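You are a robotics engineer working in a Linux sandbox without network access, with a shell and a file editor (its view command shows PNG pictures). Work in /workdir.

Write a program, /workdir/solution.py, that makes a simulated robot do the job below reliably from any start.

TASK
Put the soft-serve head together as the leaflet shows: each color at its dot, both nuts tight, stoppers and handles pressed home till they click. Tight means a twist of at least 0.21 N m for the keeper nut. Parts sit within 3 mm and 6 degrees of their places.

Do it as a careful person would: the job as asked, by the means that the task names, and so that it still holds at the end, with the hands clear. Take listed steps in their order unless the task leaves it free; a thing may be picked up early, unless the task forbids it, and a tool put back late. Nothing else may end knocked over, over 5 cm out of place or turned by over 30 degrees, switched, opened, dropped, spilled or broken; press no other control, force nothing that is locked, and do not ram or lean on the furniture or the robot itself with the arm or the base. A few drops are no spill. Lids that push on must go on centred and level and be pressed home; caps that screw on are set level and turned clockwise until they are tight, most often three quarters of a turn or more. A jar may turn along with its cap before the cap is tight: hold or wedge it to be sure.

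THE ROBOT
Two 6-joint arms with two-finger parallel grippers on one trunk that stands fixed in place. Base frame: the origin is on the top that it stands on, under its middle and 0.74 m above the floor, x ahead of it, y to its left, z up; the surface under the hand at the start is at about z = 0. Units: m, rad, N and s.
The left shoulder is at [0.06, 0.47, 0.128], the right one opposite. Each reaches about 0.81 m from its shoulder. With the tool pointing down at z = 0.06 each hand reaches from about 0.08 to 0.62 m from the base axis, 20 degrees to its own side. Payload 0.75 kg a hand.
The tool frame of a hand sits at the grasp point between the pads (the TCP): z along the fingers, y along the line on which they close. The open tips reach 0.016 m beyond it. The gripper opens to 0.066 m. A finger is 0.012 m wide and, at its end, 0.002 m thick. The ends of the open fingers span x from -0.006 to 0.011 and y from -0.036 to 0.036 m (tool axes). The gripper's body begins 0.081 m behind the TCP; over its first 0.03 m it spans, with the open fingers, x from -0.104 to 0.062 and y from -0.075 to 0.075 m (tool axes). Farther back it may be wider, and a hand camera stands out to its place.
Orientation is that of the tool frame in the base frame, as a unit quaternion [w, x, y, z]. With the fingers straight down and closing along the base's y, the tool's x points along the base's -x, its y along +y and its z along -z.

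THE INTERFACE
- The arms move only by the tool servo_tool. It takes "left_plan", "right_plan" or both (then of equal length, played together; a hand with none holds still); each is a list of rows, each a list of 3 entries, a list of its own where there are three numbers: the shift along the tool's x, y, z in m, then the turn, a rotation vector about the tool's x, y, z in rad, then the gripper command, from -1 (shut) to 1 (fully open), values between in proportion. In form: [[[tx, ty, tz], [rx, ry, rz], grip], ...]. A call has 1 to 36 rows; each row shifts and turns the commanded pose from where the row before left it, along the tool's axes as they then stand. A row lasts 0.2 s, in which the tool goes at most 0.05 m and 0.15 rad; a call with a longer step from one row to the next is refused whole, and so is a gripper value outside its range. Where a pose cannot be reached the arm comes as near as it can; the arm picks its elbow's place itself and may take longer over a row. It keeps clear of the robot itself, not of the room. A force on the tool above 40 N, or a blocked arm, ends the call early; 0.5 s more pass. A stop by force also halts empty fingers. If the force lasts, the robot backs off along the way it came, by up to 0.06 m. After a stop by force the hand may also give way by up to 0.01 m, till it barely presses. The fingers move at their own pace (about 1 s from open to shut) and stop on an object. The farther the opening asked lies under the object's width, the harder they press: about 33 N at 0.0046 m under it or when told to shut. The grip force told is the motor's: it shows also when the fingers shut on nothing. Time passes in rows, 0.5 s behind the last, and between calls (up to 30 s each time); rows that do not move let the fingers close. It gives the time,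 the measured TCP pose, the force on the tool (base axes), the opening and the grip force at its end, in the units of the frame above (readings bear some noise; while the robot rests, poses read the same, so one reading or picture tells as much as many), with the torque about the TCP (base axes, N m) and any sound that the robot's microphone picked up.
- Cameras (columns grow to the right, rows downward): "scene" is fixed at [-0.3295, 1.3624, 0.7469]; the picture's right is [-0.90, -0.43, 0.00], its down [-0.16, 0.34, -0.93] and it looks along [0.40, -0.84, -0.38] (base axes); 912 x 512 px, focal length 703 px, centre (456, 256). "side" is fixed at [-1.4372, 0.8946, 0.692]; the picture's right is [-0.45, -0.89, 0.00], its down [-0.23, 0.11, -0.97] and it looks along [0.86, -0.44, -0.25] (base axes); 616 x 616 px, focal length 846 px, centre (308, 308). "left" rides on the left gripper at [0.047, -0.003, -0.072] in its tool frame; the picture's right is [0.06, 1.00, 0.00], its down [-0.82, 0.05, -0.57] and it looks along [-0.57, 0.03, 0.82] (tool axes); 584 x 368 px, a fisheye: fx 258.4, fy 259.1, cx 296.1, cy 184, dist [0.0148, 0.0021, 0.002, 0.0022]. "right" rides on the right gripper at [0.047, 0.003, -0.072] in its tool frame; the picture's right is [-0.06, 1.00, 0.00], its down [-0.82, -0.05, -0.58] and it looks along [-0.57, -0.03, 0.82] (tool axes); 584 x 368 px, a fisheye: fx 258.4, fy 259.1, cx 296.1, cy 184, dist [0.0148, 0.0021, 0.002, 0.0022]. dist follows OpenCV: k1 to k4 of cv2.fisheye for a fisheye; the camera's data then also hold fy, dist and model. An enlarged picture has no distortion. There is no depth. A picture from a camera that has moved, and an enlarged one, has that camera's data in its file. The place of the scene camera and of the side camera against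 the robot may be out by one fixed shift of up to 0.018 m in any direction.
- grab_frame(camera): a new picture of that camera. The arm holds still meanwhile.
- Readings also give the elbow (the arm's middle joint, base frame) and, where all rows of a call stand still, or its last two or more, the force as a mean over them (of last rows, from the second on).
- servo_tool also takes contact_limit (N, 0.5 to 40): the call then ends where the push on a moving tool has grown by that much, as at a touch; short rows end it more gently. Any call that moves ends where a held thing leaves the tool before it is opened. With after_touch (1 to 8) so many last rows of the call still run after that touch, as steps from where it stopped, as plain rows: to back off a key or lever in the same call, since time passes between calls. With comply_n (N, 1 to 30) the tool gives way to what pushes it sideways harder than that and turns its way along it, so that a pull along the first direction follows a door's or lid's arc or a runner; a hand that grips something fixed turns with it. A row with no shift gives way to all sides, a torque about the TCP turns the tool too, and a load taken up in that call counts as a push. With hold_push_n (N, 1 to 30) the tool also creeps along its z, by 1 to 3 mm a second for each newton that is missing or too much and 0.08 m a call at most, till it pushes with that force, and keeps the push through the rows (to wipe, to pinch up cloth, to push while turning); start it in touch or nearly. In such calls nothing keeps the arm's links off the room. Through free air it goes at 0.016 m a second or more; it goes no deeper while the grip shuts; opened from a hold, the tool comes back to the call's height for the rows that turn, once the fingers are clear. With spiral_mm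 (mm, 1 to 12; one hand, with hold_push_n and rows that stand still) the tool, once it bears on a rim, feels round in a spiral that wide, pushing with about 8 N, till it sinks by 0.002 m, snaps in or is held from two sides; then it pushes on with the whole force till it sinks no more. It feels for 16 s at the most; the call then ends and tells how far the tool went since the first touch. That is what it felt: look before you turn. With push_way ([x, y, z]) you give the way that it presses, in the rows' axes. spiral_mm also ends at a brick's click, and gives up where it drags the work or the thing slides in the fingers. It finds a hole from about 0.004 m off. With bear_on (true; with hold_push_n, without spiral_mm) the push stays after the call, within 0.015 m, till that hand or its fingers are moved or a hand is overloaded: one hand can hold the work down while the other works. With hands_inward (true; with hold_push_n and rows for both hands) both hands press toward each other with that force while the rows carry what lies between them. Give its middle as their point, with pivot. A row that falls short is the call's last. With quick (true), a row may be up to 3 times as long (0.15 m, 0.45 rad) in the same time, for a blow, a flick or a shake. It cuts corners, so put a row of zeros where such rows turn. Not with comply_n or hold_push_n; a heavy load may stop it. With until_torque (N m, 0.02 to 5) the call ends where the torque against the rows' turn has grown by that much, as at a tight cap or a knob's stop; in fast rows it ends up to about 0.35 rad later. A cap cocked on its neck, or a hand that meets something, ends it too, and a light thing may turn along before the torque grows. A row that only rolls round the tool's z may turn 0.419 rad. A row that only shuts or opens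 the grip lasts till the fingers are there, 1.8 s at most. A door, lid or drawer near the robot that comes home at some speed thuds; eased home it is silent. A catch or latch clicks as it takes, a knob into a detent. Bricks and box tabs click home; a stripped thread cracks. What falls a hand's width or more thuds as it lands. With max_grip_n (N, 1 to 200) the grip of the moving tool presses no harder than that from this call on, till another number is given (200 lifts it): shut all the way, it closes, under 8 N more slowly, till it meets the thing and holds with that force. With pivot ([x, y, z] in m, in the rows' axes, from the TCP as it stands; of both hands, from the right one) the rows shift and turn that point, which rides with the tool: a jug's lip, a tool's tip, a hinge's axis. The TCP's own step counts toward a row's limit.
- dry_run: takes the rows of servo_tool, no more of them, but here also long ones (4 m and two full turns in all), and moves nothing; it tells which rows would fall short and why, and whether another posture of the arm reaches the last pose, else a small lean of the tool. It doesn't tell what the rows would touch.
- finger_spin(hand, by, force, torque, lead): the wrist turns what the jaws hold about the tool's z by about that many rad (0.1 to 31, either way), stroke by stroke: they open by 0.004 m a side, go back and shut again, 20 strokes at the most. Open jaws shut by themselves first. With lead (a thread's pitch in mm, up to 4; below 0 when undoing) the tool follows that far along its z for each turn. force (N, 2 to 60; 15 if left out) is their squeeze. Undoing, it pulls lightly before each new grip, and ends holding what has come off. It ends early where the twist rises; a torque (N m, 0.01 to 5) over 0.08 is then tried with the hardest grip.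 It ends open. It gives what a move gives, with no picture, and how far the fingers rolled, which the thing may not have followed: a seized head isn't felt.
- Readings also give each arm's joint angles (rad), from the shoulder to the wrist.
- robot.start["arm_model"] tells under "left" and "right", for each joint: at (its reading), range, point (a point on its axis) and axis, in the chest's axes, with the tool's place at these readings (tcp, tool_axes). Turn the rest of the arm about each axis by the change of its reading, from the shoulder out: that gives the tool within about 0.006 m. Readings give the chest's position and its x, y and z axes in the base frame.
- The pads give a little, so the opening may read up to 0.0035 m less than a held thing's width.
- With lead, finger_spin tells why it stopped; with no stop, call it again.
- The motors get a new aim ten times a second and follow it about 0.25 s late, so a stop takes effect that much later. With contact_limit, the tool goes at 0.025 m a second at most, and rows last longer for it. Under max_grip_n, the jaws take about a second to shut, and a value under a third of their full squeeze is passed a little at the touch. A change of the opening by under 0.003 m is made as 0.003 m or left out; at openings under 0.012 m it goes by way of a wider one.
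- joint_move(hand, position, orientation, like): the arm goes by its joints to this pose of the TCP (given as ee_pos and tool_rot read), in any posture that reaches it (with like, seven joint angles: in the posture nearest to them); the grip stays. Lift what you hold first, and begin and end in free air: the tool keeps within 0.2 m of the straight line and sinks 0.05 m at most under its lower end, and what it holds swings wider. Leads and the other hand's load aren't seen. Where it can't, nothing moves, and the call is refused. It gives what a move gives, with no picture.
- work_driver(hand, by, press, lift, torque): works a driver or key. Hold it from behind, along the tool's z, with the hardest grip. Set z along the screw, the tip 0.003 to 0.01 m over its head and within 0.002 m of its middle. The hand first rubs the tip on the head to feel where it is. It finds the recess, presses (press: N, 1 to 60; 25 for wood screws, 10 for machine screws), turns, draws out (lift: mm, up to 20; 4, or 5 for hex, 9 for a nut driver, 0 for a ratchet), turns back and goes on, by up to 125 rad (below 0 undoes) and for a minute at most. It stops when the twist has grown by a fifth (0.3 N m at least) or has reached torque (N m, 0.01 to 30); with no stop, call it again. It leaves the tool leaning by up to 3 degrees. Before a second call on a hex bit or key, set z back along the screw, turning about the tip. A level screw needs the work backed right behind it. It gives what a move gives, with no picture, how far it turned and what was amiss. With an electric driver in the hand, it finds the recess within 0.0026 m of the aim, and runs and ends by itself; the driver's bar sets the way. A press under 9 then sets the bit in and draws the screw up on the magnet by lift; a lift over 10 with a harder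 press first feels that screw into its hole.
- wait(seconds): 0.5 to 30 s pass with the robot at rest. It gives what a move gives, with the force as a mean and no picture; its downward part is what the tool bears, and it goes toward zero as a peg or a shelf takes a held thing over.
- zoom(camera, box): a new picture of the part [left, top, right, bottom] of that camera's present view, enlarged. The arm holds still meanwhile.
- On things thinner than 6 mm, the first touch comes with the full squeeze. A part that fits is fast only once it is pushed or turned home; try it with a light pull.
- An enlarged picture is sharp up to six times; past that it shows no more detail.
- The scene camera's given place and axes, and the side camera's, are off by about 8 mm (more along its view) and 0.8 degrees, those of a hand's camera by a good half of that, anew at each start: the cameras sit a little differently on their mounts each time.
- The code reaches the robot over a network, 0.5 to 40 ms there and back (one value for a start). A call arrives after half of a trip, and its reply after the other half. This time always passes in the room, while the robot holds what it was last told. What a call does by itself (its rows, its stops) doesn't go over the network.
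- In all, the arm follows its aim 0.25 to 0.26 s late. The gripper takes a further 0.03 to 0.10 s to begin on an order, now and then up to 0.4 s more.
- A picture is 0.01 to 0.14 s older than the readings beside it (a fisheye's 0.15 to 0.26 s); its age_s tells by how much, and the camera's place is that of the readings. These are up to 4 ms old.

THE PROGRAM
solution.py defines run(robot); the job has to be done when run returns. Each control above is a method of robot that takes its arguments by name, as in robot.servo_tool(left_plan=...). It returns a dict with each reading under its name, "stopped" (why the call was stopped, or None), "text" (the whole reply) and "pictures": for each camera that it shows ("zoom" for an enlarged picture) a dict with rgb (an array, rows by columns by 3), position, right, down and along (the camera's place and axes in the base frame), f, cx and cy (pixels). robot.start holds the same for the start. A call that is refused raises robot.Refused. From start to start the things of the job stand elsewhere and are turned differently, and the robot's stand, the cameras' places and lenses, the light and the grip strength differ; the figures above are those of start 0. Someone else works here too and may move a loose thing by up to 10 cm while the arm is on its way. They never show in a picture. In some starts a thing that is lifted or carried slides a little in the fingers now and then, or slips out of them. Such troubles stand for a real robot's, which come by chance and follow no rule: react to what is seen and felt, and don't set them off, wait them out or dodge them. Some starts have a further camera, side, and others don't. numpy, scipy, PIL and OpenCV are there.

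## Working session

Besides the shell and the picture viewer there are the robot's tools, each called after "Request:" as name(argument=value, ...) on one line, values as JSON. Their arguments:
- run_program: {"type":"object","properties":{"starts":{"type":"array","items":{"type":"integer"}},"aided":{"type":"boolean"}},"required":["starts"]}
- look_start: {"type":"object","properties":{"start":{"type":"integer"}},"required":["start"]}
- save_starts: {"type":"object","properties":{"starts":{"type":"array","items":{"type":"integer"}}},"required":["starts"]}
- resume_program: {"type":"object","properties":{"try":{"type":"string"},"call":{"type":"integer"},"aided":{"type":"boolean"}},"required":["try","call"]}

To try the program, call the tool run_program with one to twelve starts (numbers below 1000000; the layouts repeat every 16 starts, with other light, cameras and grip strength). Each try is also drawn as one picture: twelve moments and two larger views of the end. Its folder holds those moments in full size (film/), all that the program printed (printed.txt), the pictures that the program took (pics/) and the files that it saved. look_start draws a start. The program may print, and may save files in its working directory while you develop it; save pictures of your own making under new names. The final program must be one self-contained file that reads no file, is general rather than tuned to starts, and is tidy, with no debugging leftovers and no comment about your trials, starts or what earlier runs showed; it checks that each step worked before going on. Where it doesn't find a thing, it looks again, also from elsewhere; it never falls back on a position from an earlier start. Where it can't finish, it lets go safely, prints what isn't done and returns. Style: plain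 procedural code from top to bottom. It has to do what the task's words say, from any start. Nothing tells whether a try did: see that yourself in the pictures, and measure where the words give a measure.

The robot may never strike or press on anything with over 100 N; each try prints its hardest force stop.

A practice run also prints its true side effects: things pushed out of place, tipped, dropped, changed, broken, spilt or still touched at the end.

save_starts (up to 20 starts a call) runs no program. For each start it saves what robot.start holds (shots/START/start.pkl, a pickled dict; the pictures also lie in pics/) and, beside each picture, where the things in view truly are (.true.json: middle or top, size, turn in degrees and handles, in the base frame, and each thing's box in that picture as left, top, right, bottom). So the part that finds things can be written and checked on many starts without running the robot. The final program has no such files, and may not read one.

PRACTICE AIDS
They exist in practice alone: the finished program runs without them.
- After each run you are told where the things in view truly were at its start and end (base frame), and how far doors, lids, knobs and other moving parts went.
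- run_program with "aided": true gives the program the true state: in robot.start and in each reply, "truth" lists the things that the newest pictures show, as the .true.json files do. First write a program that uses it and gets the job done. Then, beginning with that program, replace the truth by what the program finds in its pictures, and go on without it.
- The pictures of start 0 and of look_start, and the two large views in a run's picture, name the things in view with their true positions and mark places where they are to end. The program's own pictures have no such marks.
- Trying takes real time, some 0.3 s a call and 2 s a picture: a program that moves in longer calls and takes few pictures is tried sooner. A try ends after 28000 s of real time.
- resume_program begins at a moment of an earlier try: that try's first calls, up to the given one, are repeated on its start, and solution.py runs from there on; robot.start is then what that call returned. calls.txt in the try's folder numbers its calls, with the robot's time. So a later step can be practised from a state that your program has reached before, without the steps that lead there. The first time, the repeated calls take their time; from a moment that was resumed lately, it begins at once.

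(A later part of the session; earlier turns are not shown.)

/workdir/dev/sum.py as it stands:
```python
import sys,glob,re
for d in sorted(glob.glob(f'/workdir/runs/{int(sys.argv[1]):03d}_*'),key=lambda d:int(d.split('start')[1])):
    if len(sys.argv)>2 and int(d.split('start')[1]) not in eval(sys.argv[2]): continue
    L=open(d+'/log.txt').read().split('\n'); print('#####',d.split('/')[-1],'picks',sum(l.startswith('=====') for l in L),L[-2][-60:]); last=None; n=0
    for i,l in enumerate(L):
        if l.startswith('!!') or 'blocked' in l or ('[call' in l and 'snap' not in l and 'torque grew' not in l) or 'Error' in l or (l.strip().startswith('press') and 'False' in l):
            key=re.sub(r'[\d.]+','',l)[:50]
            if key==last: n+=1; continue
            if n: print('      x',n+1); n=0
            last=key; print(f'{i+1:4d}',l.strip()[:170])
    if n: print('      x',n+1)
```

Request:
run_program(starts=[64,65,66,67,69,70,72,74,75,76,78,79], aided=true)

```text
start 64: the program ran to its end; ended at 1515 s after 861 calls; force stops 0; side effects: none; picture: runs/024_start64/film.png
truly, at the start (base frame, m): chocolate draw valve middle [0.435, 0.255, 0.072], turned -87.0 degrees; return spring middle [0.074, 0.112, 0.015], turned 5.0 degrees; twist draw valve middle [0.43, 0.367, 0.072], turned -87.0 degrees; return spring middle [0.466, 0.158, 0.015], turned -120.0 degrees; vanilla draw valve middle [0.433, 0.311, 0.072], turned -87.0 degrees; return spring middle [0.24, 0.253, 0.015], turned -50.0 degrees; keeper bar middle [0.23, 0.008, 0.018], turned -63.0 degrees; chocolate draw handle middle [0.447, -0.299, 0.012], turned -32.0 degrees; twist draw handle middle [0.331, -0.457, 0.012], turned -95.0 degrees; vanilla draw handle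 middle [0.292, -0.173, 0.02], turned 0.0 degrees; prime stopper middle [0.212, -0.12, 0.009], turned -102.0 degrees; keeper nut middle [0.278, -0.269, 0.018], turned 151.0 degrees; prime stopper middle [0.271, -0.222, 0.017], turned 59.0 degrees; keeper nut middle [0.413, -0.392, 0.01], turned 25.0 degrees; bar rest middle [0.23, 0.008, 0.007], turned -63.0 degrees; handle board middle [0.284, -0.246, 0.015], turned -84.0 degrees
truly, at the end (base frame, m): chocolate draw valve middle [0.33, 0.048, 0.114], turned -116.0 degrees; return spring middle [0.33, 0.047, 0.127], turned 65.0 degrees; twist draw valve middle [0.33, 0.0, 0.114], turned -131.0 degrees; return spring middle [0.331, -0.049, 0.127], turned 7.0 degrees; vanilla draw valve middle [0.33, -0.048, 0.114], turned -130.0 degrees; return spring middle [0.33, 0.0, 0.127], turned 85.0 degrees; keeper bar middle [0.33, 0.0, 0.146], turned -90.0 degrees; chocolate draw handle middle [0.33, 0.048, 0.198], turned 166.0 degrees; twist draw handle middle [0.33, 0.0, 0.198], turned -154.0 degrees; vanilla draw handle middle [0.33, -0.048, 0.198], turned -135.0 degrees; prime stopper middle [0.378, 0.062, 0.1], turned -124.0 degrees; keeper nut middle [0.33, 0.098, 0.16], turned -153.0 degrees; prime stopper middle [0.378, -0.062, 0.1], turned -56.0 degrees; keeper nut middle [0.33, -0.098, 0.16], turned 54.0 degrees; valve board middle [0.391, 0.309, 0.014], turned -87.0 degrees; handle board middle [0.284, -0.246, 0.015], turned -84.0 degrees
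The head is assembled.

start 65: the program ran to its end; ended at 1644 s after 970 calls; force stops 0; side effects: none; picture: runs/024_start65/film.png
truly, at the start (base frame, m): chocolate draw valve middle [0.406, 0.276, 0.072], turned -113.0 degrees; return spring middle [0.179, 0.292, 0.015], turned 133.0 degrees; twist draw valve middle [0.45, 0.379, 0.072], turned -113.0 degrees; return spring middle [0.112, 0.265, 0.015], turned -80.0 degrees; vanilla draw valve middle [0.428, 0.327, 0.072], turned -113.0 degrees; return spring middle [0.448, 0.066, 0.015], turned 76.0 degrees; keeper bar middle [0.19, 0.145, 0.018], turned -87.0 degrees; chocolate draw handle middle [0.443, -0.242, 0.02], turned -55.0 degrees; twist draw handle middle [0.521, -0.28, 0.012], turned 39.0 degrees; vanilla draw handle middle [0.389, -0.054, 0.012], turned -79.0 degrees; prime stopper middle [0.234, -0.022, 0.009], turned -91.0 degrees; keeper nut middle [0.342, -0.225, 0.018], turned -102.0 degrees; prime stopper middle [0.244, -0.189, 0.009], turned -153.0 degrees; keeper nut middle [0.216, -0.26, 0.01], turned 144.0 degrees; valve board middle [0.39, 0.344, 0.014], turned -113.0 degrees; bar rest middle [0.19, 0.145, 0.007], turned -87.0 degrees
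truly, at the end (base frame, m): chocolate draw valve middle [0.33, 0.148, 0.114], turned -130.0 degrees; return spring middle [0.33, 0.099, 0.127], turned 179.0 degrees; twist draw valve middle [0.33, 0.1, 0.114], turned -152.0 degrees; return spring middle [0.33, 0.148, 0.127], turned -64.0 degrees; vanilla draw valve middle [0.33, 0.052, 0.114], turned -156.0 degrees; return spring middle [0.331, 0.053, 0.127], turned -142.0 degrees; keeper bar middle [0.33, 0.1, 0.146], turned -90.0 degrees; chocolate draw handle middle [0.33, 0.148, 0.198], turned -154.0 degrees; twist draw handle middle [0.33, 0.1, 0.198], turned 151.0 degrees; vanilla draw handle middle [0.33, 0.052, 0.198], turned -155.0 degrees; prime stopper middle [0.378, 0.162, 0.1], turned 23.0 degrees; keeper nut middle [0.33, 0.198, 0.16], turned -31.0 degrees; prime stopper middle [0.378, 0.038, 0.1], turned -60.0 degrees; keeper nut middle [0.33, 0.002, 0.16], turned -90.0 degrees; valve board middle [0.39, 0.344, 0.014], turned -113.0 degrees
The head is assembled.

start 66: the program ran to its end; ended at 1334 s after 791 calls; force stops 0; side effects: none; picture: runs/024_start66/film.png
truly, at the start (base frame, m): chocolate draw valve middle [0.359, 0.222, 0.072], turned -102.0 degrees; return spring middle [0.215, 0.447, 0.015], turned 1.0 degrees; twist draw valve middle [0.382, 0.332, 0.072], turned -102.0 degrees; return spring middle [0.153, 0.201, 0.015], turned -156.0 degrees; vanilla draw valve middle [0.371, 0.277, 0.072], turned -102.0 degrees; return spring middle [0.165, 0.247, 0.015], turned 3.0 degrees; keeper bar middle [0.175, 0.029, 0.018], turned -70.0 degrees; chocolate draw handle middle [0.332, -0.225, 0.042], turned -90.0 degrees; twist draw handle middle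 [0.239, -0.404, 0.012], turned -94.0 degrees; vanilla draw handle middle [0.291, -0.192, 0.02], turned -133.0 degrees; prime stopper middle [0.085, -0.091, 0.009], turned 43.0 degrees; keeper nut middle [0.115, -0.229, 0.01], turned -141.0 degrees; prime stopper middle [0.152, -0.132, 0.009], turned -118.0 degrees; keeper nut middle [0.342, -0.378, 0.01], turned 28.0 degrees; valve board middle [0.329, 0.286, 0.014], turned -102.0 degrees; handle board middle [0.29, -0.225, 0.015], turned -90.0 degrees
truly, at the end (base frame, m): chocolate draw valve middle [0.28, 0.098, 0.114], turned -125.0 degrees; return spring middle [0.28, 0.099, 0.127], turned -98.0 degrees; twist draw valve middle [0.28, 0.05, 0.114], turned -143.0 degrees; return spring middle [0.279, 0.002, 0.127], turned 164.0 degrees; vanilla draw valve middle [0.28, 0.002, 0.114], turned -132.0 degrees; return spring middle [0.28, 0.05, 0.127], turned 6.0 degrees; keeper bar middle [0.279, 0.051, 0.146], turned -90.0 degrees; chocolate draw handle middle [0.28, 0.098, 0.198], turned 160.0 degrees; twist draw handle middle [0.28, 0.05, 0.198], turned -124.0 degrees; vanilla draw handle middle [0.28, 0.002, 0.198], turned -67.0 degrees; prime stopper middle [0.328, -0.012, 0.1], turned -31.0 degrees; keeper nut middle [0.28, 0.148, 0.16], turned -97.0 degrees; prime stopper middle [0.328, 0.112, 0.1], turned 34.0 degrees; keeper nut middle [0.28, -0.048, 0.16], turned 61.0 degrees; valve board middle [0.329, 0.286, 0.014], turned -102.0 degrees; handle board middle [0.289, -0.226, 0.015], turned -90.0 degrees
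The head is assembled.

start 67: the program ran to its end; ended at 1626 s after 936 calls; force stops 0; side effects: none; picture: runs/024_start67/film.png
truly, at the start (base frame, m): chocolate draw valve middle [0.4, 0.223, 0.072], turned -92.0 degrees; return spring middle [0.289, 0.412, 0.015], turned -28.0 degrees; twist draw valve middle [0.404, 0.335, 0.072], turned -92.0 degrees; return spring middle [0.249, 0.07, 0.015], turned -135.0 degrees; vanilla draw valve middle [0.402, 0.279, 0.072], turned -92.0 degrees; return spring middle [0.282, -0.072, 0.017], turned 104.0 degrees; keeper bar middle [0.184, 0.04, 0.018], turned -89.0 degrees; chocolate draw handle middle [0.376, -0.31, 0.02], turned -175.0 degrees; twist draw handle middle [0.427, -0.402, 0.019], turned 27.0 degrees; vanilla draw handle middle [0.362, -0.176, 0.012], turned -115.0 degrees; prime stopper middle [0.22, -0.137, 0.009], turned 34.0 degrees; keeper nut middle [0.128, -0.212, 0.01], turned -167.0 degrees; prime stopper middle [0.21, -0.203, 0.009], turned 48.0 degrees; keeper nut middle [0.258, -0.302, 0.01], turned -3.0 degrees; valve board middle [0.36, 0.281, 0.014], turned -92.0 degrees; handle board middle [0.388, -0.299, 0.015], turned -99.0 degrees
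truly, at the end (base frame, m): chocolate draw valve middle [0.33, 0.048, 0.114], turned -109.0 degrees; return spring middle [0.329, 0.048, 0.127], turned -66.0 degrees; twist draw valve middle [0.33, 0.001, 0.114], turned -133.0 degrees; return spring middle [0.33, 0.001, 0.127], turned 168.0 degrees; vanilla draw valve middle [0.33, -0.048, 0.114], turned -92.0 degrees; return spring middle [0.329, -0.047, 0.127], turned -145.0 degrees; keeper bar middle [0.33, -0.001, 0.146], turned -90.0 degrees; chocolate draw handle middle [0.33, 0.048, 0.198], turned -125.0 degrees; twist draw handle middle [0.33, 0.001, 0.198], turned -2.0 degrees; vanilla draw handle middle [0.33, -0.048, 0.198], turned 165.0 degrees; prime stopper middle [0.378, 0.062, 0.1], turned -60.0 degrees; keeper nut middle [0.33, 0.098, 0.16], turned 86.0 degrees; prime stopper middle [0.378, -0.062, 0.1], turned -143.0 degrees; keeper nut middle [0.33, -0.098, 0.16], turned -7.0 degrees; handle board middle [0.388, -0.299, 0.015], turned -99.0 degrees; valve board middle [0.36, 0.281, 0.014], turned -92.0 degrees
The head is assembled.

start 69: the program ran to its end; ended at 1366 s after 835 calls; force stops 0; side effects: none; picture: runs/024_start69/film.png
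truly, at the start (base frame, m): chocolate draw valve middle [0.403, 0.314, 0.072], turned -77.0 degrees; return spring middle [0.331, 0.557, 0.015], turned -12.0 degrees; twist draw valve middle [0.378, 0.423, 0.072], turned -77.0 degrees; return spring middle [0.11, 0.296, 0.015], turned -37.0 degrees; vanilla draw valve middle [0.391, 0.369, 0.072], turned -77.0 degrees; return spring middle [0.272, 0.137, 0.015], turned -124.0 degrees; keeper bar middle [0.182, 0.069, 0.018], turned -93.0 degrees; chocolate draw handle middle [0.398, -0.231, 0.02], turned -100.0 degrees; twist draw handle middle [0.386, -0.327, 0.016], turned -159.0 degrees; vanilla draw handle middle [0.402, -0.138, 0.02], turned -80.0 degrees; prime stopper middle [0.367, -0.06, 0.009], turned 90.0 degrees; keeper nut middle [0.349, -0.274, 0.018], turned 142.0 degrees; prime stopper middle [0.304, -0.228, 0.017], turned -166.0 degrees; keeper nut middle [0.087, -0.264, 0.01], turned -20.0 degrees; valve board middle [0.35, 0.359, 0.014], turned -77.0 degrees; bar rest middle [0.182, 0.069, 0.007], turned -93.0 degrees
truly, at the end (base frame, m): chocolate draw valve middle [0.33, 0.148, 0.114], turned -102.0 degrees; return spring middle [0.331, 0.148, 0.127], turned -75.0 degrees; twist draw valve middle [0.33, 0.1, 0.114], turned -127.0 degrees; return spring middle [0.33, 0.099, 0.127], turned -33.0 degrees; vanilla draw valve middle [0.33, 0.052, 0.114], turned -120.0 degrees; return spring middle [0.33, 0.051, 0.127], turned -119.0 degrees; keeper bar middle [0.329, 0.1, 0.146], turned -90.0 degrees; chocolate draw handle middle [0.33, 0.148, 0.198], turned -165.0 degrees; twist draw handle middle [0.33, 0.1, 0.198], turned -77.0 degrees; vanilla draw handle middle [0.33, 0.052, 0.198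], turned -114.0 degrees; prime stopper middle [0.378, 0.162, 0.1], turned 86.0 degrees; keeper nut middle [0.33, 0.198, 0.16], turned -142.0 degrees; prime stopper middle [0.378, 0.038, 0.1], turned -77.0 degrees; keeper nut middle [0.33, 0.002, 0.16], turned -156.0 degrees; valve board middle [0.35, 0.359, 0.014], turned -77.0 degrees
The head is assembled.

start 70: the program ran to its end; ended at 1286 s after 798 calls; force stops 0; side effects: none; picture: runs/024_start70/film.png
truly, at the start (base frame, m): chocolate draw valve middle [0.353, 0.301, 0.072], turned -90.0 degrees; return spring middle [0.405, 0.203, 0.015], turned 152.0 degrees; twist draw valve middle [0.352, 0.413, 0.072], turned -90.0 degrees; return spring middle [0.247, 0.244, 0.011], turned -175.0 degrees; vanilla draw valve middle [0.352, 0.357, 0.072], turned -90.0 degrees; return spring middle [0.234, -0.029, 0.017], turned -83.0 degrees; keeper bar middle [0.145, -0.005, 0.018], turned -118.0 degrees; chocolate draw handle middle [0.363, -0.185, 0.042], turned -90.0 degrees; twist draw handle middle [0.362, -0.245, 0.042], turned -90.0 degrees; vanilla draw handle middle [0.363, -0.125, 0.042], turned -90.0 degrees; prime stopper middle [0.184, -0.22, 0.009], turned 155.0 degrees; keeper nut middle [0.053, -0.171, 0.01], turned -100.0 degrees; prime stopper middle [0.119, -0.178, 0.009], turned 148.0 degrees; keeper nut middle [0.407, -0.355, 0.01], turned 158.0 degrees; bar rest middle [0.145, -0.005, 0.007], turned -118.0 degrees; handle board middle [0.321, -0.185, 0.015], turned -90.0 degrees
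truly, at the end (base frame, m): chocolate draw valve middle [0.28, 0.098, 0.114], turned -119.0 degrees; return spring middle [0.281, 0.098, 0.127], turned 139.0 degrees; twist draw valve middle [0.28, 0.05, 0.114], turned -141.0 degrees; return spring middle [0.28, 0.051, 0.127], turned 67.0 degrees; vanilla draw valve middle [0.28, 0.003, 0.114], turned -132.0 degrees; return spring middle [0.28, 0.002, 0.127], turned 61.0 degrees; keeper bar middle [0.279, 0.051, 0.146], turned 90.0 degrees; chocolate draw handle middle [0.28, 0.098, 0.198], turned 170.0 degrees; twist draw handle middle [0.28, 0.05, 0.198], turned 159.0 degrees; vanilla draw handle middle [0.28, 0.003, 0.198], turned -81.0 degrees; prime stopper middle [0.328, -0.012, 0.1], turned -40.0 degrees; keeper nut middle [0.28, 0.148, 0.16], turned -142.0 degrees; prime stopper middle [0.328, 0.112, 0.1], turned -71.0 degrees; keeper nut middle [0.28, -0.048, 0.16], turned 49.0 degrees; valve board middle [0.31, 0.357, 0.014], turned -90.0 degrees
The head is assembled.

start 72: the program ran to its end; ended at 1414 s after 818 calls; force stops 0; side effects: none; picture: runs/024_start72/film.png
truly, at the start (base frame, m): chocolate draw valve middle [0.295, 0.193, 0.072], turned -120.0 degrees; return spring middle [0.342, 0.11, 0.015], turned -25.0 degrees; twist draw valve middle [0.351, 0.289, 0.072], turned -120.0 degrees; return spring middle [0.214, 0.031, 0.011], turned -97.0 degrees; vanilla draw valve middle [0.323, 0.241, 0.072], turned -120.0 degrees; return spring middle [0.067, -0.102, 0.015], turned 166.0 degrees; keeper bar middle [0.17, -0.07, 0.018], turned -86.0 degrees; chocolate draw handle middle [0.35, -0.37, 0.02], turned -4.0 degrees; twist draw handle middle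 [0.382, -0.432, 0.02], turned 126.0 degrees; vanilla draw handle middle [0.299, -0.197, 0.014], turned -40.0 degrees; prime stopper middle [0.09, -0.165, 0.009], turned -80.0 degrees; keeper nut middle [0.13, -0.277, 0.014], turned 91.0 degrees; prime stopper middle [0.177, -0.237, 0.009], turned 144.0 degrees; keeper nut middle [0.03, -0.257, 0.01], turned 96.0 degrees; bar rest middle [0.17, -0.07, 0.007], turned -86.0 degrees; handle board middle [0.334, -0.347, 0.015], turned -79.0 degrees
truly, at the end (base frame, m): chocolate draw valve middle [0.28, -0.002, 0.114], turned -132.0 degrees; return spring middle [0.28, -0.05, 0.127], turned -24.0 degrees; twist draw valve middle [0.28, -0.05, 0.114], turned -159.0 degrees; return spring middle [0.279, -0.097, 0.127], turned -91.0 degrees; vanilla draw valve middle [0.28, -0.098, 0.114], turned -179.0 degrees; return spring middle [0.28, -0.001, 0.127], turned -176.0 degrees; keeper bar middle [0.279, -0.049, 0.146], turned -90.0 degrees; chocolate draw handle middle [0.28, -0.002, 0.198], turned -36.0 degrees; twist draw handle middle [0.28, -0.05, 0.198], turned -106.0 degrees; vanilla draw handle middle [0.28, -0.098, 0.198], turned -91.0 degrees; prime stopper middle [0.328, -0.112, 0.1], turned -16.0 degrees; keeper nut middle [0.28, 0.048, 0.16], turned 93.0 degrees; prime stopper middle [0.328, 0.012, 0.1], turned -41.0 degrees; keeper nut middle [0.28, -0.148, 0.16], turned 10.0 degrees; handle board middle [0.334, -0.347, 0.015], turned -79.0 degrees; valve board middle [0.286, 0.262, 0.014], turned -120.0 degrees
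The head is assembled.

start 74: the program ran to its end; ended at 1479 s after 836 calls; force stops 0; side effects: none; picture: runs/024_start74/film.png
truly, at the start (base frame, m): chocolate draw valve middle [0.272, 0.187, 0.072], turned -96.0 degrees; return spring middle [0.233, 0.22, 0.023], turned -11.0 degrees; twist draw valve middle [0.283, 0.298, 0.072], turned -96.0 degrees; return spring middle [0.211, -0.061, 0.011], turned 80.0 degrees; vanilla draw valve middle [0.277, 0.243, 0.072], turned -96.0 degrees; return spring middle [0.39, 0.137, 0.015], turned 153.0 degrees; keeper bar middle [0.138, -0.047, 0.018], turned -96.0 degrees; chocolate draw handle middle [0.383, -0.33, 0.015], turned 151.0 degrees; twist draw handle middle [0.319, -0.425, 0.02], turned 23.0 degrees; vanilla draw handle middle [0.281, -0.25, 0.018], turned 170.0 degrees; prime stopper middle [0.167, -0.287, 0.009], turned -102.0 degrees; keeper nut middle [0.266, -0.371, 0.018], turned -106.0 degrees; prime stopper middle [0.232, -0.319, 0.017], turned 17.0 degrees; keeper nut middle [0.281, -0.496, 0.013], turned -64.0 degrees; handle board middle [0.282, -0.368, 0.015], turned -61.0 degrees; soft-serve head leaflet middle [0.567, -0.043, 0.133], turned -97.0 degrees
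truly, at the end (base frame, m): chocolate draw valve middle [0.28, -0.002, 0.114], turned -108.0 degrees; return spring middle [0.28, -0.001, 0.127], turned -17.0 degrees; twist draw valve middle [0.28, -0.051, 0.114], turned -127.0 degrees; return spring middle [0.281, -0.098, 0.127], turned -145.0 degrees; vanilla draw valve middle [0.28, -0.098, 0.114], turned 9.0 degrees; return spring middle [0.279, -0.051, 0.127], turned -139.0 degrees; keeper bar middle [0.28, -0.051, 0.146], turned -90.0 degrees; chocolate draw handle middle [0.28, -0.002, 0.198], turned 165.0 degrees; twist draw handle middle [0.28, -0.051, 0.198], turned -107.0 degrees; vanilla draw handle middle [0.28, -0.098, 0.198], turned 134.0 degrees; prime stopper middle [0.328, 0.012, 0.1], turned 129.0 degrees; keeper nut middle [0.28, 0.048, 0.16], turned -152.0 degrees; prime stopper middle [0.328, -0.112, 0.1], turned -46.0 degrees; keeper nut middle [0.28, -0.148, 0.16], turned 20.0 degrees; handle board middle [0.282, -0.368, 0.015], turned -61.0 degrees; valve board middle [0.236, 0.247, 0.014], turned -96.0 degrees
The head is assembled.

start 75: the program ran to its end; ended at 1538 s after 895 calls; force stops 0; side effects: none; picture: runs/024_start75/film.png
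truly, at the start (base frame, m): chocolate draw valve middle [0.313, 0.234, 0.072], turned -83.0 degrees; return spring middle [0.267, 0.163, 0.011], turned -5.0 degrees; twist draw valve middle [0.3, 0.345, 0.072], turned -83.0 degrees; return spring middle [0.421, 0.047, 0.015], turned -164.0 degrees; vanilla draw valve middle [0.307, 0.29, 0.072], turned -83.0 degrees; return spring middle [0.162, 0.272, 0.011], turned -83.0 degrees; keeper bar middle [0.158, -0.015, 0.018], turned -90.0 degrees; chocolate draw handle middle [0.409, -0.161, 0.012], turned -29.0 degrees; twist draw handle middle [0.414, -0.36, 0.012], turned 144.0 degrees; vanilla draw handle middle [0.347, -0.149, 0.012], turned -50.0 degrees; prime stopper middle [0.266, -0.156, 0.009], turned -126.0 degrees; keeper nut middle [0.267, -0.34, 0.018], turned -147.0 degrees; prime stopper middle [0.221, -0.24, 0.017], turned -98.0 degrees; keeper nut middle [0.242, -0.398, 0.018], turned -71.0 degrees; bar rest middle [0.158, -0.015, 0.007], turned -90.0 degrees; handle board middle [0.258, -0.316, 0.015], turned -71.0 degrees
truly, at the end (base frame, m): chocolate draw valve middle [0.28, 0.048, 0.114], turned -95.0 degrees; return spring middle [0.279, 0.0, 0.127], turned -37.0 degrees; twist draw valve middle [0.28, 0.0, 0.114], turned -125.0 degrees; return spring middle [0.279, -0.048, 0.127], turned -46.0 degrees; vanilla draw valve middle [0.28, -0.048, 0.114], turned -123.0 degrees; return spring middle [0.28, 0.048, 0.127], turned 56.0 degrees; keeper bar middle [0.28, -0.001, 0.146], turned -90.0 degrees; chocolate draw handle middle [0.28, 0.048, 0.198], turned -105.0 degrees; twist draw handle middle [0.28, 0.0, 0.198], turned -39.0 degrees; vanilla draw handle middle [0.28, -0.048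, 0.198], turned 146.0 degrees; prime stopper middle [0.328, 0.062, 0.1], turned -74.0 degrees; keeper nut middle [0.28, 0.098, 0.16], turned 120.0 degrees; prime stopper middle [0.328, -0.062, 0.1], turned 47.0 degrees; keeper nut middle [0.28, -0.098, 0.16], turned -46.0 degrees; handle board middle [0.256, -0.317, 0.015], turned -71.0 degrees; valve board middle [0.265, 0.285, 0.014], turned -83.0 degrees
The head is assembled.

start 76: the program ran to its end; ended at 1422 s after 846 calls; force stops 0; side effects: none; picture: runs/024_start76/film.png
truly, at the start (base frame, m): chocolate draw valve middle [0.457, 0.112, 0.072], turned -88.0 degrees; return spring middle [0.362, 0.278, 0.011], turned -179.0 degrees; twist draw valve middle [0.453, 0.224, 0.072], turned -88.0 degrees; return spring middle [0.155, 0.039, 0.015], turned -78.0 degrees; vanilla draw valve middle [0.455, 0.168, 0.072], turned -88.0 degrees; return spring middle [0.241, 0.113, 0.015], turned -2.0 degrees; keeper bar middle [0.246, -0.038, 0.018], turned -98.0 degrees; chocolate draw handle middle [0.435, -0.388, 0.017], turned -51.0 degrees; twist draw handle middle [0.502, -0.51, 0.012], turned -71.0 degrees; vanilla draw handle middle [0.446, -0.263, 0.012], turned 62.0 degrees; prime stopper middle [0.247, -0.282, 0.012], turned 82.0 degrees; keeper nut middle [0.355, -0.375, 0.018], turned -16.0 degrees; prime stopper middle [0.279, -0.328, 0.017], turned 169.0 degrees; keeper nut middle [0.265, -0.449, 0.018], turned -107.0 degrees; bar rest middle [0.246, -0.038, 0.007], turned -98.0 degrees; valve board middle [0.413, 0.166, 0.014], turned -88.0 degrees
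truly, at the end (base frame, m): chocolate draw valve middle [0.33, -0.052, 0.114], turned -105.0 degrees; return spring middle [0.331, -0.052, 0.127], turned -67.0 degrees; twist draw valve middle [0.33, -0.1, 0.114], turned -22.0 degrees; return spring middle [0.331, -0.147, 0.127], turned -91.0 degrees; vanilla draw valve middle [0.33, -0.148, 0.114], turned 162.0 degrees; return spring middle [0.331, -0.1, 0.127], turned 10.0 degrees; keeper bar middle [0.331, -0.099, 0.146], turned -90.0 degrees; chocolate draw handle middle [0.33, -0.052, 0.198], turned 141.0 degrees; twist draw handle middle [0.33, -0.1, 0.198], turned 145.0 degrees; vanilla draw handle middle [0.33, -0.148, 0.198], turned 154.0 degrees; prime stopper middle [0.378, -0.038, 0.1], turned -25.0 degrees; keeper nut middle [0.33, -0.002, 0.16], turned -78.0 degrees; prime stopper middle [0.378, -0.162, 0.1], turned -62.0 degrees; keeper nut middle [0.33, -0.198, 0.16], turned -83.0 degrees; handle board middle [0.342, -0.362, 0.015], turned -89.0 degrees
The head is assembled.

start 78: the program ran to its end; ended at 1359 s after 805 calls; force stops 0; side effects: none; picture: runs/024_start78/film.png
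truly, at the start (base frame, m): chocolate draw valve middle [0.38, 0.193, 0.072], turned -82.0 degrees; return spring middle [0.19, 0.31, 0.015], turned -152.0 degrees; twist draw valve middle [0.364, 0.304, 0.072], turned -82.0 degrees; return spring middle [0.096, 0.109, 0.015], turned -149.0 degrees; vanilla draw valve middle [0.372, 0.249, 0.072], turned -82.0 degrees; return spring middle [0.458, 0.191, 0.015], turned -122.0 degrees; keeper bar middle [0.202, -0.004, 0.018], turned -82.0 degrees; chocolate draw handle middle [0.409, -0.328, 0.02], turned 5.0 degrees; twist draw handle middle [0.365, -0.389, 0.019], turned -109.0 degrees; vanilla draw handle middle [0.322, -0.143, 0.013], turned -61.0 degrees; prime stopper middle [0.197, -0.168, 0.009], turned 120.0 degrees; keeper nut middle [0.31, -0.299, 0.018], turned -131.0 degrees; prime stopper middle [0.089, -0.136, 0.009], turned 11.0 degrees; keeper nut middle [0.155, -0.305, 0.01], turned -32.0 degrees; bar rest middle [0.202, -0.004, 0.007], turned -82.0 degrees; valve board middle [0.331, 0.243, 0.014], turned -82.0 degrees
truly, at the end (base frame, m): chocolate draw valve middle [0.33, 0.048, 0.114], turned -96.0 degrees; return spring middle [0.331, 0.048, 0.127], turned -167.0 degrees; twist draw valve middle [0.33, 0.0, 0.114], turned -114.0 degrees; return spring middle [0.331, 0.0, 0.127], turned 154.0 degrees; vanilla draw valve middle [0.33, -0.048, 0.114], turned -128.0 degrees; return spring middle [0.33, -0.048, 0.127], turned -155.0 degrees; keeper bar middle [0.329, 0.001, 0.146], turned -90.0 degrees; chocolate draw handle middle [0.33, 0.048, 0.198], turned -125.0 degrees; twist draw handle middle [0.33, 0.0, 0.198], turned -156.0 degrees; vanilla draw handle middle [0.33, -0.048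, 0.198], turned -125.0 degrees; prime stopper middle [0.378, 0.062, 0.1], turned -71.0 degrees; keeper nut middle [0.33, 0.098, 0.16], turned -53.0 degrees; prime stopper middle [0.378, -0.062, 0.1], turned -38.0 degrees; keeper nut middle [0.33, -0.098, 0.16], turned -55.0 degrees; handle board middle [0.372, -0.3, 0.015], turned -104.0 degrees; valve board middle [0.331, 0.243, 0.014], turned -82.0 degrees
The head is assembled.

start 79: the program ran to its end; ended at 1264 s after 772 calls; force stops 0; side effects: none; picture: runs/024_start79/film.png
truly, at the start (base frame, m): chocolate draw valve middle [0.346, 0.191, 0.072], turned -84.0 degrees; return spring middle [0.175, 0.112, 0.015], turned 141.0 degrees; twist draw valve middle [0.335, 0.303, 0.072], turned -84.0 degrees; return spring middle [0.182, 0.28, 0.011], turned -74.0 degrees; vanilla draw valve middle [0.341, 0.247, 0.072], turned -84.0 degrees; return spring middle [0.19, 0.406, 0.015], turned 57.0 degrees; keeper bar middle [0.233, 0.005, 0.018], turned -92.0 degrees; chocolate draw handle middle [0.563, -0.228, 0.012], turned -9.0 degrees; twist draw handle middle [0.406, -0.301, 0.042], turned -76.0 degrees; vanilla draw handle middle [0.487, -0.213, 0.012], turned -172.0 degrees; prime stopper middle [0.346, -0.174, 0.017], turned 77.0 degrees; keeper nut middle [0.4, -0.395, 0.01], turned 16.0 degrees; prime stopper middle [0.304, -0.236, 0.029], turned -76.0 degrees; keeper nut middle [0.362, -0.458, 0.01], turned -29.0 degrees; bar rest middle [0.233, 0.005, 0.007], turned -92.0 degrees; valve board middle [0.299, 0.243, 0.014], turned -84.0 degrees
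truly, at the end (base frame, m): chocolate draw valve middle [0.33, 0.048, 0.114], turned -91.0 degrees; return spring middle [0.33, -0.048, 0.127], turned 121.0 degrees; twist draw valve middle [0.331, 0.0, 0.114], turned -112.0 degrees; return spring middle [0.331, -0.001, 0.127], turned -29.0 degrees; vanilla draw valve middle [0.33, -0.048, 0.114], turned -105.0 degrees; return spring middle [0.331, 0.048, 0.127], turned 122.0 degrees; keeper bar middle [0.33, 0.0, 0.146], turned -90.0 degrees; chocolate draw handle middle [0.33, 0.048, 0.198], turned -116.0 degrees; twist draw handle middle [0.331, 0.0, 0.198], turned -45.0 degrees; vanilla draw handle middle [0.33, -0.048, 0.198], turned 45.0 degrees; prime stopper middle [0.378, 0.062, 0.1], turned -50.0 degrees; keeper nut middle [0.33, 0.098, 0.16], turned 90.0 degrees; prime stopper middle [0.378, -0.062, 0.1], turned -84.0 degrees; keeper nut middle [0.33, -0.098, 0.16], turned 4.0 degrees; handle board middle [0.349, -0.255, 0.015], turned -75.0 degrees; valve board middle [0.299, 0.243, 0.014], turned -84.0 degrees
The head is assembled.
```

```bash
cd /workdir && cp -r src src_bak8 && python3 dev/sum.py 24 | cut -c1-130 | grep -v "^ *[0-9]* \[call.*left the tool"; for d in runs/024_*; do echo -n "$(grep -c 'heard: snap' $d/log.txt) "; done; echo; grep -h "   tight" runs/024_*/log.txt | cut -c1-150
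```

```text
##### 024_start64 picks 19 END [] t=1515 cpu=250 real=1880
 115 !! spring coil the part is no longer where it was call 388
##### 024_start65 picks 22 END [] t=1644 cpu=264 real=1921
  64 blocked 71 T[ 2.4 -1.7 -0.6] tilt 1/1
 122 !! spring coil stopped in row 7 (left hand): the held thing left the tool; the commanded pose is now the measured one call 40
 248 !! handle blue stopped in row 19 (right hand): the held thing left the tool; the commanded pose is now the measured one call 
 269 !! handle yellow the part was not gripped call 896
##### 024_start66 picks 16 END [] t=1334 cpu=188 real=1680
 128 [call 423 t=713.0] left hand out of reach, approached as far as the arm can: row 4 (row 4: the arm would meet the robot's bod
##### 024_start67 picks 21 END [] t=1626 cpu=284 real=1974
  57 !! stopper red the part is no longer where it was call 188
  67 !! stopper red stopped in row 22 (left hand): the held thing left the tool; the commanded pose is now the measured one call 2
##### 024_start69 picks 16 END [] t=1366 cpu=179 real=1681
  65 blocked 73 T[ 2.   2.1 -0.2] tilt 1/2
##### 024_start70 picks 14 END [] t=1286 cpu=143 real=1541
  44 blocked 68 T[-1.7  2.1  0. ] tilt 1/1
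##### 024_start72 picks 17 END [] t=1414 cpu=181 real=1660
 158 !! nut black the part is no longer where it was call 525
##### 024_start74 picks 18 END [] t=1480 cpu=232 real=1807
##### 024_start75 picks 19 END [] t=1538 cpu=252 real=1910
##### 024_start76 picks 17 END [] t=1422 cpu=192 real=1709
 145 blocked 103 T[-1.4  0.4 -1.5] tilt 2/6
##### 024_start78 picks 17 END [] t=1359 cpu=202 real=1779
  94 !! spring coil the part is no longer where it was call 304
##### 024_start79 picks 15 END [] t=1264 cpu=148 real=1549
5 5 5 5 5 5 5 5 5 5 5 5 
   tight 38.0 [0.   0.   0.11 0.41 0.53 0.55] 0.106
   tight 38.0 [0.   0.   0.19 0.2  0.26 0.3  0.34 0.37 0.43 0.49] 0.076
   tight 37.9 [0.   0.   0.04 0.31 0.37 0.42 0.47 0.54] 0.096
   tight 38.1 [0.   0.   0.16 0.17 0.21 0.27 0.29 0.32 0.41 0.42 0.49 0.54] 0.079
   tight 38.1 [0.   0.   0.16 0.23 0.26 0.3  0.22 0.2  0.24 0.31 0.38 0.44 0.46] 0.077
   tight 38.0 [0.   0.   0.18 0.24 0.26 0.32 0.35 0.4  0.45 0.48] 0.072
   tight 37.8 [0.   0.   0.1  0.35 0.38 0.44 0.46] 0.071
   tight 38.1 [0.   0.   0.16 0.22 0.26 0.33 0.36 0.37 0.46 0.49] 0.074
   tight 38.1 [0.   0.   0.12 0.29 0.36 0.39 0.3  0.35 0.38 0.43 0.49] 0.09
   tight 38.2 [0.   0.   0.1  0.18 0.17 0.2  0.23 0.26 0.28 0.27 0.35 0.36 0.41 0.44 0.52] 0.079
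   tight 38.1 [0.   0.   0.12 0.25 0.28 0.32 0.32 0.4  0.47 0.5 ] 0.086
   tight 38.4 [0.   0.   0.12 0.18 0.16 0.22 0.21 0.26 0.29 0.34 0.33 0.35 0.4  0.43 0.48] 0.076
   tight 38.0 [0.   0.   0.13 0.24 0.27 0.31 0.35 0.35 0.38 0.46 0.5 ] 0.084
   tight 38.3 [0.   0.   0.18 0.18 0.23 0.28 0.34 0.35 0.37 0.37 0.28 0.28 0.22 0.23 0.31 0.4  0.45 0.51] 0.079
   tight 38.0 [0.   0.   0.17 0.2  0.26 0.34 0.33 0.44 0.44] 0.076
   tight 38.2 [0.   0.   0.1  0.19 0.24 0.28 0.3  0.33 0.25 0.31 0.29 0.35 0.37 0.41 0.43 0.47] 0.08
   tight 38.0 [0.   0.   0.09 0.22 0.26 0.26 0.34 0.35 0.42 0.48 0.52] 0.083
   tight 38.1 [0.   0.   0.17 0.16 0.22 0.28 0.32 0.33 0.41 0.39 0.48 0.53] 0.081
   tight 38.2 [0.   0.   0.14 0.29 0.31 0.36 0.4  0.43 0.44] 0.084
   tight 38.2 [0.   0.   0.11 0.14 0.22 0.21 0.2  0.24 0.29 0.26 0.3  0.37 0.41 0.41 0.44 0.51] 0.077
   tight 38.4 [0.   0.   0.14 0.21 0.21 0.28 0.33 0.37 0.45 0.37 0.36 0.3  0.18 0.2  0.27 0.37 0.41 0.48 0.51] 0.091
   tight 38.3 [0.   0.   0.15 0.21 0.22 0.24 0.29 0.34 0.37 0.31 0.29 0.27 0.25 0.23 0.3  0.41 0.45 0.44] 0.078
   tight 38.1 [0.   0.   0.11 0.13 0.2  0.23 0.24 0.25 0.3  0.31 0.41 0.4  0.46 0.49] 0.073
   tight 38.3 [0.   0.   0.13 0.23 0.26 0.31 0.31 0.25 0.18 0.19 0.11 0.23 0.3  0.32 0.38 0.37 0.41 0.49 0.5 ] 0.089
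```

```bash
cd /workdir; ls; wc -l src/*; cat dev/build.py
```

```text
dev
exp
pics
runs
shots
show_truth.py
solution.py
src
src_bak3
src_bak4
src_bak5
src_bak6
src_bak7
src_bak8
start0
view
  100 src/00_header.py
  117 src/10_geometry.py
  179 src/15_solids.py
  185 src/20_motion.py
  247 src/30_camera.py
  331 src/40_measuring.py
  118 src/45_finding.py
  121 src/50_looking.py
  160 src/60_planning.py
  184 src/70_handling.py
  125 src/75_fitting.py
  137 src/80_start.py
 2004 total
import sys,glob
s=''.join(open(f).read() for f in sorted(glob.glob('/workdir/src/*.py')))
h=open('/workdir/dev/harness.py').read()
open('/workdir/dev/sol.py','w').write(s+h)
if len(sys.argv)>1: s+=h+'\n\n'+open(sys.argv[1]).read()
open('/workdir/solution.py','w').write(s); compile(s,'solution.py','exec'); print(s.count('\n'),'lines')
# Notes (persist across compaction / restarts; files >40MB vanish on restart)
Leaflet order: 2 stoppers (rear ledge) -> 3 valves (at dots; brown +y, blue mid, yellow -y) -> 3 springs on stems -> bar -> 2 nuts -> 3 handles.
Head frame: origin on table under middle bore, x to rear. top z=.110, block x+-.028,y+-.112, bores y=0,+-.048 r=.0144; ledge z=.100 to x=.066, holes (.048,+-.062) r=.0063;
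 posts y=+-.098 shoulder z=.142, stud top .164; dots on front face z=.0887; block bottom .035.
Arm: commands persist (rows relative to last command). Error = const joint offsets + camera mount (resid .2mm). Friction hysteresis ~1mm horiz, 3mm z; 2-3 corrections give ~.6mm.
Zoom of hand cam = pinhole 584x584 crop, box must lie in picture. Runs are parallel, about real time. Layout = start%16 (hand start poses vary).
Source in src/*.py, `python3 dev/build.py [experiment.py]` concatenates to solution.py (experiment adds dev/harness.py).
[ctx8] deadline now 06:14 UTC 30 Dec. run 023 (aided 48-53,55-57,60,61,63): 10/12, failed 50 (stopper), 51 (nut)
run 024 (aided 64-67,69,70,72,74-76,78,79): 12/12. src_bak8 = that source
```

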